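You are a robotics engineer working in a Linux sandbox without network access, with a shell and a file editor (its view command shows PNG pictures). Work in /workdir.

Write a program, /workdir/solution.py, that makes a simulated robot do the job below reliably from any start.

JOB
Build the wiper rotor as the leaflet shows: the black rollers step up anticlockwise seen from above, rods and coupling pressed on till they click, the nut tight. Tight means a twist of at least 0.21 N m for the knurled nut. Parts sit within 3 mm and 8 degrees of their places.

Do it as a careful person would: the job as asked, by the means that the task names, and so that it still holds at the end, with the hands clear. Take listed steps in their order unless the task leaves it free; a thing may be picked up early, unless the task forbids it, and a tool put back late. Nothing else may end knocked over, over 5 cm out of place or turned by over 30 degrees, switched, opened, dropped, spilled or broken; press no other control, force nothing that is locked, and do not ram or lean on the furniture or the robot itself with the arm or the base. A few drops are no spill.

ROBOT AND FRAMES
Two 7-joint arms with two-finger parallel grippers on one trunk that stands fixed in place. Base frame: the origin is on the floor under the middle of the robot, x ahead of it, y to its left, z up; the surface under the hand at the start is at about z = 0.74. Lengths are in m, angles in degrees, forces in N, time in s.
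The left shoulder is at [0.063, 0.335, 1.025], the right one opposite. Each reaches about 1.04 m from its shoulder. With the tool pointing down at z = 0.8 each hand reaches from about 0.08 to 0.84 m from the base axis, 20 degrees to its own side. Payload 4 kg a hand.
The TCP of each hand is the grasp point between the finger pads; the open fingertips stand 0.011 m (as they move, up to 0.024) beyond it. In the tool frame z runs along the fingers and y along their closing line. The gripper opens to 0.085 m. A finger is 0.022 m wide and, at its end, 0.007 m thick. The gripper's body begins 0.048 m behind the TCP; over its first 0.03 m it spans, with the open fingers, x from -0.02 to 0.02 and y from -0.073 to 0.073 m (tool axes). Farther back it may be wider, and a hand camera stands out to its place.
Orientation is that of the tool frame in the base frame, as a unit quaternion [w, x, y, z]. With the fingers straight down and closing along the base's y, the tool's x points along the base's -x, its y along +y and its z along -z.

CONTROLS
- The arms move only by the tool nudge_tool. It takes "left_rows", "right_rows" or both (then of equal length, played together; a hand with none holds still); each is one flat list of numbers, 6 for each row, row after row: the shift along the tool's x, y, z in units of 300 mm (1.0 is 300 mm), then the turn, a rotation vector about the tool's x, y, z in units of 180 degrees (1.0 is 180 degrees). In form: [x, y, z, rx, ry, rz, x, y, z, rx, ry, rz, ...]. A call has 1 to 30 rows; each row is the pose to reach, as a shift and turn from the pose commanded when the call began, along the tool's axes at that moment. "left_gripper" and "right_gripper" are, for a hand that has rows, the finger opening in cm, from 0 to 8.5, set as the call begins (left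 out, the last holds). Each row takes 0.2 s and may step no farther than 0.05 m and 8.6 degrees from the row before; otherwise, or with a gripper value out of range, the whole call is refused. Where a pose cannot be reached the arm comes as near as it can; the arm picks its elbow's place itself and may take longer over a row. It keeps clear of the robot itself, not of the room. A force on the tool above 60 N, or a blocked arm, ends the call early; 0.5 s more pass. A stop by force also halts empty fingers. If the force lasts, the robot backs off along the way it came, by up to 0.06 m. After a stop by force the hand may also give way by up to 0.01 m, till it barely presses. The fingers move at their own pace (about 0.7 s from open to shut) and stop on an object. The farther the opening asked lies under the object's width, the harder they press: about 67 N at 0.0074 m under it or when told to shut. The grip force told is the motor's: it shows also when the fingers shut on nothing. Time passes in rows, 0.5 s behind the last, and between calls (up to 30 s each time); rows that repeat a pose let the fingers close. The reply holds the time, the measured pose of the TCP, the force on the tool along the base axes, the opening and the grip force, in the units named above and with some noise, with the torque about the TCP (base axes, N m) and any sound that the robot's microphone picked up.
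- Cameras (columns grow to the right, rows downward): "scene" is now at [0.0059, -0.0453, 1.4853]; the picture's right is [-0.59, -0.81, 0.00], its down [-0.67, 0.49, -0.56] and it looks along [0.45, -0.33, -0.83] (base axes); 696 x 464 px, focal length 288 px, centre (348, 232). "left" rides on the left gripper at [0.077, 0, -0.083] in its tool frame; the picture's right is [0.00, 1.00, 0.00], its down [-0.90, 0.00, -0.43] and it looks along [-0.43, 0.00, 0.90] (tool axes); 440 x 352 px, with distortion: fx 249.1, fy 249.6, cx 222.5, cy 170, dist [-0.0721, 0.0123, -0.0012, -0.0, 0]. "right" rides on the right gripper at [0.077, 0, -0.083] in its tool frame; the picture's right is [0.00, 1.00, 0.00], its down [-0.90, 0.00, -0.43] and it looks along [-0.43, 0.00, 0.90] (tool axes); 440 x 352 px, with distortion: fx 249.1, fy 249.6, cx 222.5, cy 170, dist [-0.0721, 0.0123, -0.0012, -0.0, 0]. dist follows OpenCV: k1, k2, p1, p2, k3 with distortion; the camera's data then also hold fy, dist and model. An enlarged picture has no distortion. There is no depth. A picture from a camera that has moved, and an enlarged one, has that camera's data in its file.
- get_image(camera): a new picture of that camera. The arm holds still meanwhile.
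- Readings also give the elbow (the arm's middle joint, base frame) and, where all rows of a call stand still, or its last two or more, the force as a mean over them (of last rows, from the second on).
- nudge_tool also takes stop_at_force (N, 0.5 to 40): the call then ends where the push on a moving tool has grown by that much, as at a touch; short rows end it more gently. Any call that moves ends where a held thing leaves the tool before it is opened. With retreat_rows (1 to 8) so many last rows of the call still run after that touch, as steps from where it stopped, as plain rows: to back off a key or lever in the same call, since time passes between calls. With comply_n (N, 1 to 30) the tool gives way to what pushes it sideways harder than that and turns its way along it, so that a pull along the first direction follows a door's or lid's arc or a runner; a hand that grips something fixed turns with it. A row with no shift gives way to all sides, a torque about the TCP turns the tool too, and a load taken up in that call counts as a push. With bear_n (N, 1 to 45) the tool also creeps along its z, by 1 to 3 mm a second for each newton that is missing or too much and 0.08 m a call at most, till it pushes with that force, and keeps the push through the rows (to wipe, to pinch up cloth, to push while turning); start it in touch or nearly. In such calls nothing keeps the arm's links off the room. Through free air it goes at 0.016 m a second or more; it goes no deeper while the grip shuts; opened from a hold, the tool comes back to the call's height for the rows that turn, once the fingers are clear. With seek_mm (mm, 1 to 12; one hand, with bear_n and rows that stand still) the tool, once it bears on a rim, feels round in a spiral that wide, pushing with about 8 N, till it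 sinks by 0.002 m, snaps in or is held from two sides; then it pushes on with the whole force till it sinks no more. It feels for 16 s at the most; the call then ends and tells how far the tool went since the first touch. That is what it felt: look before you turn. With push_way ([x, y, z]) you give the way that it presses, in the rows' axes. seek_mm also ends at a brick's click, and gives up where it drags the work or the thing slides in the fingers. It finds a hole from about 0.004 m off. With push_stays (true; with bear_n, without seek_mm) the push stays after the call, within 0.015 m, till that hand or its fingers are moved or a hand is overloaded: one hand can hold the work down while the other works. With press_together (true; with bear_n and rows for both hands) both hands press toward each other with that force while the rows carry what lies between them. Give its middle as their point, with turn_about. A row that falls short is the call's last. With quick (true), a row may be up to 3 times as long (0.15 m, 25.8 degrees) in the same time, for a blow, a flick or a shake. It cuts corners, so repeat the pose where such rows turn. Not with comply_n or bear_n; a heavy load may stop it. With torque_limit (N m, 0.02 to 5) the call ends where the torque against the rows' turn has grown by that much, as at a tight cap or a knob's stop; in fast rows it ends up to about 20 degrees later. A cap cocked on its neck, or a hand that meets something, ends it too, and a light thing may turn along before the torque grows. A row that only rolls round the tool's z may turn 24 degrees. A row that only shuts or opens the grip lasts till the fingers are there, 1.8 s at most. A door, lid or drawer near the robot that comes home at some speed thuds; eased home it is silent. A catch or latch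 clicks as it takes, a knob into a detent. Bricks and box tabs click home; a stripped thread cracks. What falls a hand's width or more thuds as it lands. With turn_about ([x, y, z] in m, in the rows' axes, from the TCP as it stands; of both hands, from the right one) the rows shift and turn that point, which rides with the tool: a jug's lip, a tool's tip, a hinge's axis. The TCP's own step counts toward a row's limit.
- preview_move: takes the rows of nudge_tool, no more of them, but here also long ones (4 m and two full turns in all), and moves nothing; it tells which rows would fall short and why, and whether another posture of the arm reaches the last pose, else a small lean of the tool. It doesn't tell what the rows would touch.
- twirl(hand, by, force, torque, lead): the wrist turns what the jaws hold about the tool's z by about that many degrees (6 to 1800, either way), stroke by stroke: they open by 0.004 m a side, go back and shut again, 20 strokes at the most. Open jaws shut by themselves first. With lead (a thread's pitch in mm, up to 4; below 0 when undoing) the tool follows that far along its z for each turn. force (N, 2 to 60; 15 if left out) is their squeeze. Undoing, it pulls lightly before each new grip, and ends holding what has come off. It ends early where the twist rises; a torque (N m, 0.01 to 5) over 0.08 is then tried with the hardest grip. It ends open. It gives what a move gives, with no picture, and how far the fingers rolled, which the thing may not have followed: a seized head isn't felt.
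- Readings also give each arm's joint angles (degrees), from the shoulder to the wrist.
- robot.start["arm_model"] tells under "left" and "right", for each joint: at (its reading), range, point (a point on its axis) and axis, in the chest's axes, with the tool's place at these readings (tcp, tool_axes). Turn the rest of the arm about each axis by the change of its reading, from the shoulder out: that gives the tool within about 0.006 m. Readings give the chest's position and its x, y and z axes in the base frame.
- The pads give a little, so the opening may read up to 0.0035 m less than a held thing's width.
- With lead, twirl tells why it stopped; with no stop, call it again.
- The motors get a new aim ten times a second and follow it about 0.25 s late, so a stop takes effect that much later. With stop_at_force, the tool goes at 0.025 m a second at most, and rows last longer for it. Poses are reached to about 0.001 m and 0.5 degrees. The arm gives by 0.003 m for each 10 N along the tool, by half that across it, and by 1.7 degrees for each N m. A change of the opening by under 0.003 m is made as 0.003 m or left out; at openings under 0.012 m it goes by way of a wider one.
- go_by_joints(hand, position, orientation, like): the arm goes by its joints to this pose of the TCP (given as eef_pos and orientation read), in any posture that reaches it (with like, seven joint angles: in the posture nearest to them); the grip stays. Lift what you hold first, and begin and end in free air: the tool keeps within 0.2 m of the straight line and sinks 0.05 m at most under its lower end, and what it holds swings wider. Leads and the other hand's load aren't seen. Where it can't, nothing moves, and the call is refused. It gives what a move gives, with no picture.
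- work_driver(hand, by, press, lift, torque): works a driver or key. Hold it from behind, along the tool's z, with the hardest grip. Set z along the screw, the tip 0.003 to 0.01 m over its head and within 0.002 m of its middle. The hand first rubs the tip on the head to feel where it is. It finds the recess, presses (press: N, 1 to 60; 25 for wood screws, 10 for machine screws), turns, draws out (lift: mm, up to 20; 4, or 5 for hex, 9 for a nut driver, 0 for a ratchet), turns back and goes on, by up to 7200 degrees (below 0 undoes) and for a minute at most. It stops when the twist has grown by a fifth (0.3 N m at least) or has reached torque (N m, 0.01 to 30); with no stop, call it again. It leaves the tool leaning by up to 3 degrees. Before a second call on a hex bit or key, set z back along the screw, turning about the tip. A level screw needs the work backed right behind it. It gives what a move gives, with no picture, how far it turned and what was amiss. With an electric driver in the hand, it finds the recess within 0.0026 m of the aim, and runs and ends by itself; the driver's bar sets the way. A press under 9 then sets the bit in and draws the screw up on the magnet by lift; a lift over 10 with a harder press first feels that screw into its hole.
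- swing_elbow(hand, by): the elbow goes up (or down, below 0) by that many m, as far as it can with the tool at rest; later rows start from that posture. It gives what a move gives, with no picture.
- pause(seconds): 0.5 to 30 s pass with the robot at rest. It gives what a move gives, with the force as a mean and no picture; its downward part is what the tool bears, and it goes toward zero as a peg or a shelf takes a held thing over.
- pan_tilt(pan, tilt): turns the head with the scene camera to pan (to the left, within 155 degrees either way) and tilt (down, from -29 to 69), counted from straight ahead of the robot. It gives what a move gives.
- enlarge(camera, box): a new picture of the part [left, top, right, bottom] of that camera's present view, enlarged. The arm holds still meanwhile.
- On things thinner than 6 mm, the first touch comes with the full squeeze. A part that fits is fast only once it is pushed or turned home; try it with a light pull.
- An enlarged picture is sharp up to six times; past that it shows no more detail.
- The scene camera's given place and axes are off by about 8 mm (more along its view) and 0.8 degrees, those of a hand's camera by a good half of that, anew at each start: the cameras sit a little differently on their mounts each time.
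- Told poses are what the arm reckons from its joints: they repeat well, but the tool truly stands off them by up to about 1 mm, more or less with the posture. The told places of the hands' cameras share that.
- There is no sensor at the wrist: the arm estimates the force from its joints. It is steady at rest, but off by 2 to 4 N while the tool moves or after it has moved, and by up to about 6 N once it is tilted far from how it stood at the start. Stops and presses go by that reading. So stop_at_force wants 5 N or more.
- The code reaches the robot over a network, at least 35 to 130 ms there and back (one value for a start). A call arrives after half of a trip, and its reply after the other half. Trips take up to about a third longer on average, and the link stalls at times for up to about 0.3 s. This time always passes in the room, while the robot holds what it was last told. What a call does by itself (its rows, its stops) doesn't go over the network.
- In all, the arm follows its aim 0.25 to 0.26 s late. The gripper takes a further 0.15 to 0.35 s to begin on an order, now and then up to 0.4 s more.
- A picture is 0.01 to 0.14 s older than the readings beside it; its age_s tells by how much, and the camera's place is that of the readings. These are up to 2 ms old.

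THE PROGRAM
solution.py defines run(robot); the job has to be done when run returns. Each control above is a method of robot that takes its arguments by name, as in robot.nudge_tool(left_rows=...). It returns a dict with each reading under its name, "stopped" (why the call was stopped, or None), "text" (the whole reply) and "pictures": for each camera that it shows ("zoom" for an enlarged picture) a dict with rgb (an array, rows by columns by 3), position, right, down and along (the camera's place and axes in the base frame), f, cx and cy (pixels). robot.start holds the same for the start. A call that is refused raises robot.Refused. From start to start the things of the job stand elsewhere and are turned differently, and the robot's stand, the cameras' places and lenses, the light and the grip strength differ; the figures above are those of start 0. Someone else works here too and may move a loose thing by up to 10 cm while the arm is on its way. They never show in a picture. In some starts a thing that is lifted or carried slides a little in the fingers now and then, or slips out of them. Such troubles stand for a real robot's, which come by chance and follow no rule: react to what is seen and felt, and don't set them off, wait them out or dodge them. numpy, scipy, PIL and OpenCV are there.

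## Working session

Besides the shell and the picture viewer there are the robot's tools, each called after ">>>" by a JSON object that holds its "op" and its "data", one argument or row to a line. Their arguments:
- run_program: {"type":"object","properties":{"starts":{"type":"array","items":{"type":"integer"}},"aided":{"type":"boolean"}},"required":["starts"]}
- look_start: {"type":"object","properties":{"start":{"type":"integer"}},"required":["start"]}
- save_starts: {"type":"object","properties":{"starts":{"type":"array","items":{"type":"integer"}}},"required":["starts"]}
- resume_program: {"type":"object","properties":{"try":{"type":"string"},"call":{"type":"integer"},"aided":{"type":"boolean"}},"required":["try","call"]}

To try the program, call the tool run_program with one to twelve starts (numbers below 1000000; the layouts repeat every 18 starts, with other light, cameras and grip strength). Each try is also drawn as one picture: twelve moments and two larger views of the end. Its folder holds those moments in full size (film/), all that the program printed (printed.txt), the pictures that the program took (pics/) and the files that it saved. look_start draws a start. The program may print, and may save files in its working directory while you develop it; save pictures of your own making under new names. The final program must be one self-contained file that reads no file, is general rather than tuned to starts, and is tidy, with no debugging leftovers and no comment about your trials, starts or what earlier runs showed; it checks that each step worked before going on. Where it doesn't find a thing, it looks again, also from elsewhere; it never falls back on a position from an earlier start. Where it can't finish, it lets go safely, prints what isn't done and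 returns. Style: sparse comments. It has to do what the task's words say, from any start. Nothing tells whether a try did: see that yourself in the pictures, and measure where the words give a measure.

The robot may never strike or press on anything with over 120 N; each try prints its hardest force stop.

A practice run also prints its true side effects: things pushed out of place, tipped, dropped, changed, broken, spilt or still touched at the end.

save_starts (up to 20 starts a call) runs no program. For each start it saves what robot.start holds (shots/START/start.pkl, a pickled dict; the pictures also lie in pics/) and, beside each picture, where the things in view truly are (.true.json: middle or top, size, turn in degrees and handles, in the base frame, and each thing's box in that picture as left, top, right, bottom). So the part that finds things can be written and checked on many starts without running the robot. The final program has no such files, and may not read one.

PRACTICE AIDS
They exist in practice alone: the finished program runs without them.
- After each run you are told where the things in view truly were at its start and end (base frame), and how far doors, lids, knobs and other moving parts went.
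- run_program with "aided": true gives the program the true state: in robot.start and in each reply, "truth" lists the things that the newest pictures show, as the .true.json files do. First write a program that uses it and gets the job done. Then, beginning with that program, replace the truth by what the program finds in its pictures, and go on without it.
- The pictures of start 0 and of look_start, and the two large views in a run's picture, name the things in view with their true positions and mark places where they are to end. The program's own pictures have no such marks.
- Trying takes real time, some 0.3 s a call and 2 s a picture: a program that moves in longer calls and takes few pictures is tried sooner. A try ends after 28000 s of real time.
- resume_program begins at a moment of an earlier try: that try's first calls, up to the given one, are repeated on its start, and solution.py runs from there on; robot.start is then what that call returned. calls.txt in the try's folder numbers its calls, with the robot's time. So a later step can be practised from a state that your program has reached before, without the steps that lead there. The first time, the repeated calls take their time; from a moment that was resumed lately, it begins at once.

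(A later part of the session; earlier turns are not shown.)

```bash
cd /workdir; grep -vE "^jump|stock" runs/047_start154/log.txt | grep -vE "^play<go<travel t=[0-9.]+ \[[^]]*\] F \[[^]]*\] w [0-9.]+ g [0-9]+ $" | sed 's/array//g; s/  */ /g' | cut -c1-170 | head -130
```

```text
__init__<__init__<run t=808.5 [ 533. -261.5 989.1] F [ 0.3 -0.5 0.2] w 0.0 g 42 hand): the held thing left the tool; the commanded pose is n heard: thud
__init__<__init__<run t=808.5 [ 399.6 400.5 1119.9] F [ 1.2 -1. 0.6] w 85.1 g 0 hand): the held thing left the tool; the commanded pose is n heard: thud
_prep<_prep<_build t=808.5 [ 531.8 -261.4 989. ] F [ 0.3 -0.5 0.2] w 0.0 g 42 hand): the held thing left the tool; the commanded pose is n heard: thud
== top spider
play<grip<trace_loss t=810.1 [ 531.5 -262.8 989.1] F [ 1.5 -0.5 0. ] w 40.0 g 0 
 [0] fit identify_spider [ 562.3 -344.3 740. ] y 98.9 d [ 0.3 -0.4 -0. ] [-0. -0. -0.7] sup 0.30
 [1] fit identify_spider [ 566.4 -342.2 740.3] y 98.9 d [-0.1 -0.1 0.3] [ 0. 0. -0.1] sup 0.23
 [2] fit identify_spider [ 565.1 -346. 740.4] y 99.9 d [ 0.3 -0.1 0.4] [ 0. -0. -0.1] sup 0.27
 [3] fit identify_spider [ 566.2 -343.5 759.6] y 98.2 d [-0.1 -0.3 0.4] [0. 0. 0.] sup 0.74
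 [4] fit identify_spider [ 566.2 -343.5 759.6] y 98.2 d [ 0.4 -0.1 0.4] [ 0. 0. -0.] sup 0.73
 [5] fit identify_spider [ 566.2 -343.5 759.6] y 98.2 d [-0.3 -0. 0.4] [0. 0. 0.] sup 0.74
 identified 0.82 askew False
 examine top spider 0 [ 567.5 -344. 750. ] 1.00 views 18 21 -> (180, ([ 566.2, -343.5, 749.6]), -162, 180)
 round distr0(653,-318,1.0) knurl0(374,-296,1.0) coupl0(621,-219,1.0) top s180(566,-343,1.0)
 [9] fit identify_spider [ 560.5 -343.7 740.5] y 98.3 d [-0.3 -0.5 0.5] [-0. 0. 0.1] sup 0.29
 [10] fit identify_spider [ 566.6 -342.2 740.7] y 98.5 d [-0.7 -0.2 0.7] [0. 0. 0.1] sup 0.25
 [11] fit identify_spider [ 564.7 -346.7 740.2] y 99.0 d [ 0.3 -0.2 0.2] [0. 0. 0.] sup 0.20
 [12] fit identify_spider [ 566.5 -343.6 759.9] y 98.2 d [-0.2 -0.1 0.1] [0. 0. 0.] sup 0.72
 [13] fit identify_spider [ 566.5 -343.6 759.9] y 98.2 d [ 0.3 -0.1 0.1] [ 0. 0. -0.1] sup 0.71
 [14] fit identify_spider [ 566.5 -343.6 759.9] y 98.2 d [-0.1 0.1 0.1] [0. 0. 0.1] sup 0.71
 identified 0.80 askew False
 examine top spider 180 [ 566.2 -343.5 749.6] 1.00 views 21 24 -> (180, ([ 566.5, -343.6, 749.9]), -176, 180)
 turn 24.8 (([ 553.4, -291.4, 765.1]), ([ 47.4, -60.2, -64.3]))
play<go<pick t=983.2 [ 553.7 -291.4 765.1] F [ 0.4 -1.2 -0.1] w 36.5 g 0 
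play<grip<pick t=984.8 [ 553.5 -291.3 765.1] F [-0.4 -1.5 0. ] w 21.8 g 56 
play<go<lift t=986.0 [ 553.1 -291.4 789.5] F [ 0.6 -2. -3. ] w 21.8 g 56 
 landing 0 (([ 496.3, -262.6, 822.1]), ([ 47. , -81.4, -34.2]))
play<go<put_down t=1003.7 [ 495.6 -263.1 822.6] F [ 0.4 -1.8 -1.4] w 21.1 g 56 
play<grip<let_go t=1005.3 [ 495.7 -263.1 822.4] F [ 0.2 -1.9 -1.2] w 36.5 g 0 
play<go<lift t=1006.7 [ 495.8 -263. 872.8] F [ 0.5 -1.1 -0.6] w 36.5 g 0 
 [18] fit identify_spider [ 510.9 -278.1 739.7] y 31.0 d [-0.5 0.3 -0.3] [0. 0. 0.] sup 0.86
 [19] fit identify_spider [ 510.9 -278.1 739.6] y 31.0 d [-0.2 0.3 -0.4] [ 0. 0. -0.] sup 0.85
 [20] fit identify_spider [ 510.9 -278.1 739.6] y 31.0 d [ 0.1 -0.2 -0.4] [0. 0. 0.1] sup 0.85
 [21] fit identify_spider [ 518.2 -278. 759. ] y 151.2 d [ 0.5 -0.3 1. ] [ 0. -0. -0.] sup 0.39
 [22] fit identify_spider [ 514.9 -284.1 759.6] y 150.8 d [-0.2 -0. 0.4] [-0. -0. 0.3] sup 0.18
 [23] fit identify_spider [ 513.3 -271.9 760. ] y 151.4 d [-0. 0.1 -0. ] [-0. 0. -0.2] sup 0.09
 identified 0.92 askew False
 examine top spider 0 [ 533.2 -285.5 750. ] 1.00 views 24 27 -> (0, ([ 510.9, -278.1, 749.7]), -14, 0)
 grasp [ 510.9 -278.1 739.7] [np.float64(1.6279259846910408) <<run_path>.Pose object at 0x7fe9155165d0>]
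 [27] fit pinpoint [ 511.3 -277.3 740.2] y 31.1 d [ 0.4 -0.1 0.6] [-0. 0. 0.1] sup 0.90
play<go<pick t=1052.6 [ 511. -277.5 788.3] F [-0.2 -0.3 0.8] w 44.5 g 0 
play<go<pick t=1053.9 [ 511.9 -277.3 771.8] F [-0.7 -0.1 1.4] w 44.5 g 0 
play<grip<pick t=1055.5 [ 511.8 -277.3 771.9] F [-0.4 0.2 1.4] w 28.8 g 56 
play<go<lift t=1056.7 [ 511.9 -277.1 796.6] F [-0.4 -1. -3.4] w 28.8 g 56 
 [28] fit measure_rotor [570.7 -97.5 740.5] y 69.2 d [-0.3 -0.1 0.5] [-0. 0. 0.4] sup 0.78
 [29] fit see_held [570.2 -97.2 954.4] y 69.0 d [ 0.4 -0.2 -0.1] [ 0. 0. -0.1] sup 0.88 0.87 1.00 0.80 0.58
 [30] fit measure_rotor [ 566.9 -101.9 740.5] y 76.1 d [-0.4 -0.2 0. ] [ 0. -0. -0.1] sup 0.46
 [31] fit measure_rotor [570.6 -97.6 740.4] y 69.4 d [-0.1 0.1 -0.1] [-0. 0. -0.9] sup 0.80
 [32] fit see_held [571. -97.4 954.2] y 76.0 d [ 0. -0. 0.] [-0. 0. 0.] sup 0.89 0.90 1.00 0.80 0.62
play<line_up<_l t=1070.1 [571.5 -97.6 968.7] F [-0.2 -0.8 -0.5] w 28.8 g 56 
 lined [0. 0.] foot [-0.3 -0.1 73.6] grip [-0.8 -0.7 31.7]
 gap 73.6
play<go<insert t=1073.5 [571.5 -97.3 911. ] F [-0.5 -0.2 1.5] w 28.8 g 56 3 (right hand): the force on the tool changed by as much as 
 gap 15.9
play<go<insert t=1074.6 [571.5 -97.4 911. ] F [0.3 0.3 0.2] w 28.8 g 56 2 (right hand): the force on the tool changed by as much as 
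 gap 15.9
play<bear<press t=1076.8 [572.2 -97. 905.5] F [ 2.6 -1.2 -0.1] w 28.8 g 56 
play<bear<insert t=1078.2 [572.2 -97. 905.5] F [ 2.1 -1.8 4.4] w 28.8 g 56 
 gap 10.4
play<bear<unload t=1080.0 [572.2 -97. 905.5] F [ 3.5 -1.1 0.1] w 28.8 g 56 
 gap 10.4
play<go<lift t=1081.8 [571.4 -96.8 995.9] F [-0.5 -0.3 -2. ] w 28.8 g 56 
PRINT top spider the top spider did not go on
 [33] fit measure_rotor [571.5 -97. 740.8] y 77.9 d [-0.4 0.7 0.4] [-0. 0. 1.5] sup 0.78
PRINT top spider the move was cut short
play<grip<trace_loss t=1087.0 [ 676. -154. 987.4] F [ 0. -0.7 -0.5] w 40.0 g 0 
 [34] fit identify_spider [ 649.1 -125.9 740. ] y 23.1 d [0.4 0.3 0. ] [ 0. 0. -0.4] sup 0.28
 [35] fit identify_spider [ 649.7 -124.8 740.7] y 22.4 d [ 0.2 -0.4 0.7] [ 0. 0. -0.2] sup 0.25
 [36] fit identify_spider [ 651.1 -132.9 740.1] y 24.5 d [0.1 0.1 0.1] [-0. 0. 0.] sup 0.22
 [37] fit identify_spider [ 651.5 -126.7 759.4] y 144.3 d [ 0.2 -0.5 0.6] [-0. -0. -0.] sup 0.70
 [38] fit identify_spider [ 651.5 -126.7 759.4] y 144.3 d [0.3 0.2 0.6] [-0. -0. 0.1] sup 0.70
 [39] fit identify_spider [ 651.5 -126.7 759.4] y 144.3 d [-0.2 -0.1 0.6] [-0. -0. -0.1] sup 0.70
 identified 0.79 askew False
 examine top spider 180 [ 651.3 -127.1 750. ] 1.00 views 51 54 -> (180, ([ 651.5, -126.7, 749.4]), -65, 180)
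 round distr0(654,-319,1.0) knurl0(374,-297,1.0) coupl0(620,-218,1.0) top s180(651,-126,1.0)
 [43] fit identify_spider [ 650.6 -125.7 740.3] y 24.6 d [0.7 0.3 0.3] [-0. -0. 0.3] sup 0.36
 [44] fit identify_spider [ 649.8 -124.5 740.4] y 22.4 d [ 0.2 -0.3 0.4] [ 0. -0. -0.3] sup 0.25
 [45] fit identify_spider [ 651.1 -132.9 739.9] y 24.5 d [-0.1 -0.1 -0.1] [-0. 0. 0.1] sup 0.25
 [46] fit identify_spider [ 651.6 -126.6 759.5] y 144.3 d [ 0.2 -0.1 0.5] [0. 0. 0.] sup 0.75
 [47] fit identify_spider [ 651.6 -126.6 759.5] y 144.3 d [0.4 0. 0.5] [0. 0. 0.] sup 0.76
 [48] fit identify_spider [ 651.6 -126.6 759.5] y 144.3 d [-0.3 -0.2 0.5] [ 0. 0. -0.1] sup 0.76
 identified 0.79 askew False
 examine top spider 180 [ 651.5 -126.7 749.4] 1.00 views 54 57 -> (180, ([ 651.6, -126.6, 749.5]), -133, 180)
 turn inf None
 shift top spider (([ 691.7, -108.4, 768.8]), ([ 0., 0., -100.]), ([ 41.2, -91.1, 0. ]), 9.0)
play<go<pick t=1250.1 [ 691.4 -108.9 768.7] F [-0.6 -1.4 0.6] w 31.4 g 0 
play<grip<pick t=1251.7 [ 691.4 -108.9 768.9] F [-0.5 -1.1 0.7] w 21.8 g 56 
play<go<lift t=1252.9 [ 691.8 -108.9 794.5] F [ 0.3 0.3 -3.5] w 21.8 g 56 
 landing 0 None
 landing 90 None
 landing 180 (([660.7, 2.6, 769.6]), ([ 0., 0., -100.]))
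play<go<put_down t=1282.8 [660. 1.9 769.1] F [-1.4 -0.2 -0.4] w 21.8 g 56 
play<grip<let_go t=1284.2 [660.3 2.2 769.6] F [-1.2 0.1 0. ] w 35.8 g 0 
play<go<lift t=1285.8 [660.3 2.4 819.3] F [-0.9 -0.8 0.2] w 35.8 g 0 
 [52] fit identify_spider [650.2 45.1 740.7] y 40.6 d [0.2 0.2 0.7] [0. 0. 0.3] sup 0.31
 [53] fit identify_spider [651.2 48.3 740.6] y 39.1 d [ 0.3 -0.3 0.6] [ 0. 0. -0.4] sup 0.22
 [54] fit identify_spider [654.9 42.7 741.1] y 39.8 d [0.1 0.5 1.1] [-0. 0. -0.2] sup 0.23
 [55] fit identify_spider [653.2 46.5 759.2] y 160.4 d [ 0.5 -0.2 0.8] [0. 0. 0.1] sup 0.65
 [56] fit identify_spider [653.2 46.5 759.2] y 160.4 d [0.2 0.1 0.8] [ 0. 0. -0.] sup 0.65
 [57] fit identify_spider [653.2 46.5 759.2] y 160.4 d [-0.5 -0.3 0.8] [ 0. 0. -0.1] sup 0.65
 identified 0.75 askew False
 examine top spider 180 [652.7 44.9 750. ] 1.00 views 57 60 -> (180, ([653.2, 46.5, 749.2]), -161, 180)
 turn 19.7 (([600.7, 65.2, 763.4]), ([ 77.2, -27.5, -57.4]))
play<go<pick t=1339.5 [600.7 65.6 763. ] F [ 0.4 -0.5 -0.1] w 35.8 g 0 
play<grip<pick t=1341.1 [600.8 65.3 763.9] F [ 0.2 -1.5 0.2] w 21.8 g 56 
play<go<lift t=1342.3 [600.6 65. 788.4] F [ 0.4 -1.7 -2.4] w 21.8 g 55 
 landing 0 (([552. , 90.5, 809.7]), ([ 88.3, -32.1, -34.2]))
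PRINT top spider the move was cut short
play<grip<trace_loss t=1347.9 [598. 64.3 855.1] F [-0.8 -1.1 -0.4] w 40.0 g 0 
 [61] fit identify_spider [564.6 46.6 740.1] y 1.0 d [-0.1 -0.3 0.1] [ 0. -0. 0.5] sup 0.33
 [62] fit identify_spider [564.1 53.9 740.1] y 0.8 d [0.1 0. 0.1] [ 0. 0. -0.] sup 0.15
 [63] fit identify_spider [569.8 45.7 740.5] y 1.2 d [-0.4 0.7 0.5] [-0. -0. 0.4] sup 0.23
 [64] fit identify_spider [569.2 50.2 759.9] y 120.8 d [-0.1 -0. 0.1] [ 0. -0. -0.] sup 0.75
 [65] fit identify_spider [569.2 50.2 759.9] y 120.8 d [ 0.4 -0.1 0.1] [ 0. -0. 0.] sup 0.75
 [66] fit identify_spider [569.2 50.2 760. ] y 120.8 d [-0.1 0. 0. ] [ 0. -0. 0.] sup 0.75
 identified 0.78 askew False
 examine top spider 180 [568.5 49.2 750. ] 1.00 views 78 81 -> (180, ([569.2, 50.2, 750. ]), -108, 180)
 round distr0(654,-319,1.0) knurl0(373,-297,1.0) coupl0(620,-218,1.0) top s180(569,50,1.0)
 [70] fit identify_spider [567.5 48.7 740.2] y -0.6 d [0.3 0.3 0.2] [-0. 0. -0.3] sup 0.32
 [71] fit identify_spider [564.5 54. 739.8] y 0.6 d [ 0.1 0.2 -0.2] [ 0. 0. -0.2] sup 0.15
 [72] fit identify_spider [569.4 46.6 740.1] y 1.0 d [0.1 0.3 0.1] [-0. -0. 0.4] sup 0.29
 [73] fit identify_spider [569.1 50.1 759.5] y 120.8 d [ 0.1 -0.1 0.5] [ 0. 0. -0.] sup 0.76
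 [74] fit identify_spider [569.1 50.1 759.5] y 120.8 d [ 0.5 -0.4 0.5] [0. 0. 0.] sup 0.76
 [75] fit identify_spider [569.1 50.1 759.5] y 120.8 d [-0.4 0. 0.5] [0. 0. 0.] sup 0.76
 identified 0.77 askew False
 examine top spider 180 [569.2 50.2 750. ] 1.00 views 81 84 -> (180, ([569.1, 50.1, 749.5]), 172, 180)
 turn 24.2 (([537. , 93.3, 764.7]), ([ 66.9, -37.4, -64.3]))
play<go<pick t=1520.0 [537.5 93. 764.6] F [-0.2 -0.3 0.7] w 36.5 g 0 
play<grip<pick t=1521.7 [537.3 93. 764.4] F [-0.9 -0.9 1. ] w 21.1 g 56 
play<go<lift t=1523.0 [537.6 93.3 789.9] F [-0.7 -0.4 -2.1] w 21.1 g 56 
```

View /workdir/runs/047_start154/film.png

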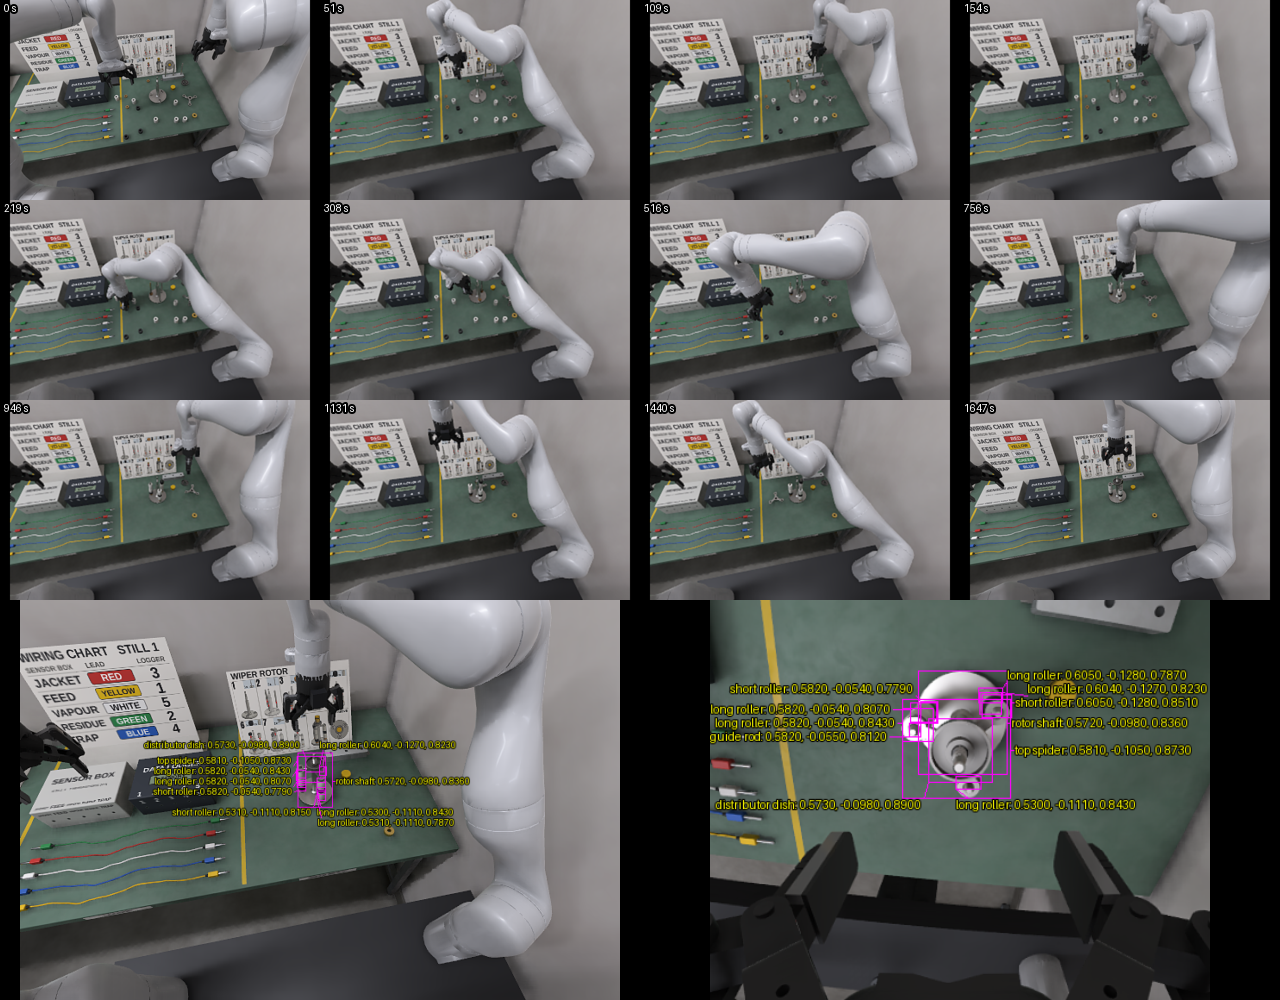

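```bash
cd /workdir && ls src dev && wc -l src/*.py
```

```text
dev:
after.py
base.py
brief.sh
build.sh
cal4.npy
calonly.py
debug.py
e1.py
e2.py
e3.py
e4.py
e5.py
e6.py
e7.py
e8.py
e9.py
fingcal.py
full.py
gripcam.py
handstate.py
ik.py
kin.py
load.py
mc.py
mm.sh
mock.py
mont.py
multi.sh
nut.py
redrop.py
resume.py
short.py
skewed.py
slips.py
slips2.py
stress.py
t1.py
t10.py
t11.py
t12.py
t13.py
t14.py
t15.py
t16.py
t17.py
t18.py
t19.py
t2.py
t20.py
t21.py
t22.py
t23.py
t24.py
t25.py
t26.py
t27.py
t28.py
t29.py
t3.py
t30.py
t31.py
t32.py
t33.py
t34.py
t35.py
t36.py
t4.py
t5.py
t6.py
t7.py
t8.py
t9.py
touch.py
v0.py
x1.py
x2.py

src:
a_geom.py
b_vision.py
c_find.py
d_hand.py
e_plan.py
f_job.py
   266 src/a_geom.py
   257 src/b_vision.py
   302 src/c_find.py
   201 src/d_hand.py
   178 src/e_plan.py
   930 src/f_job.py
  2134 total
```

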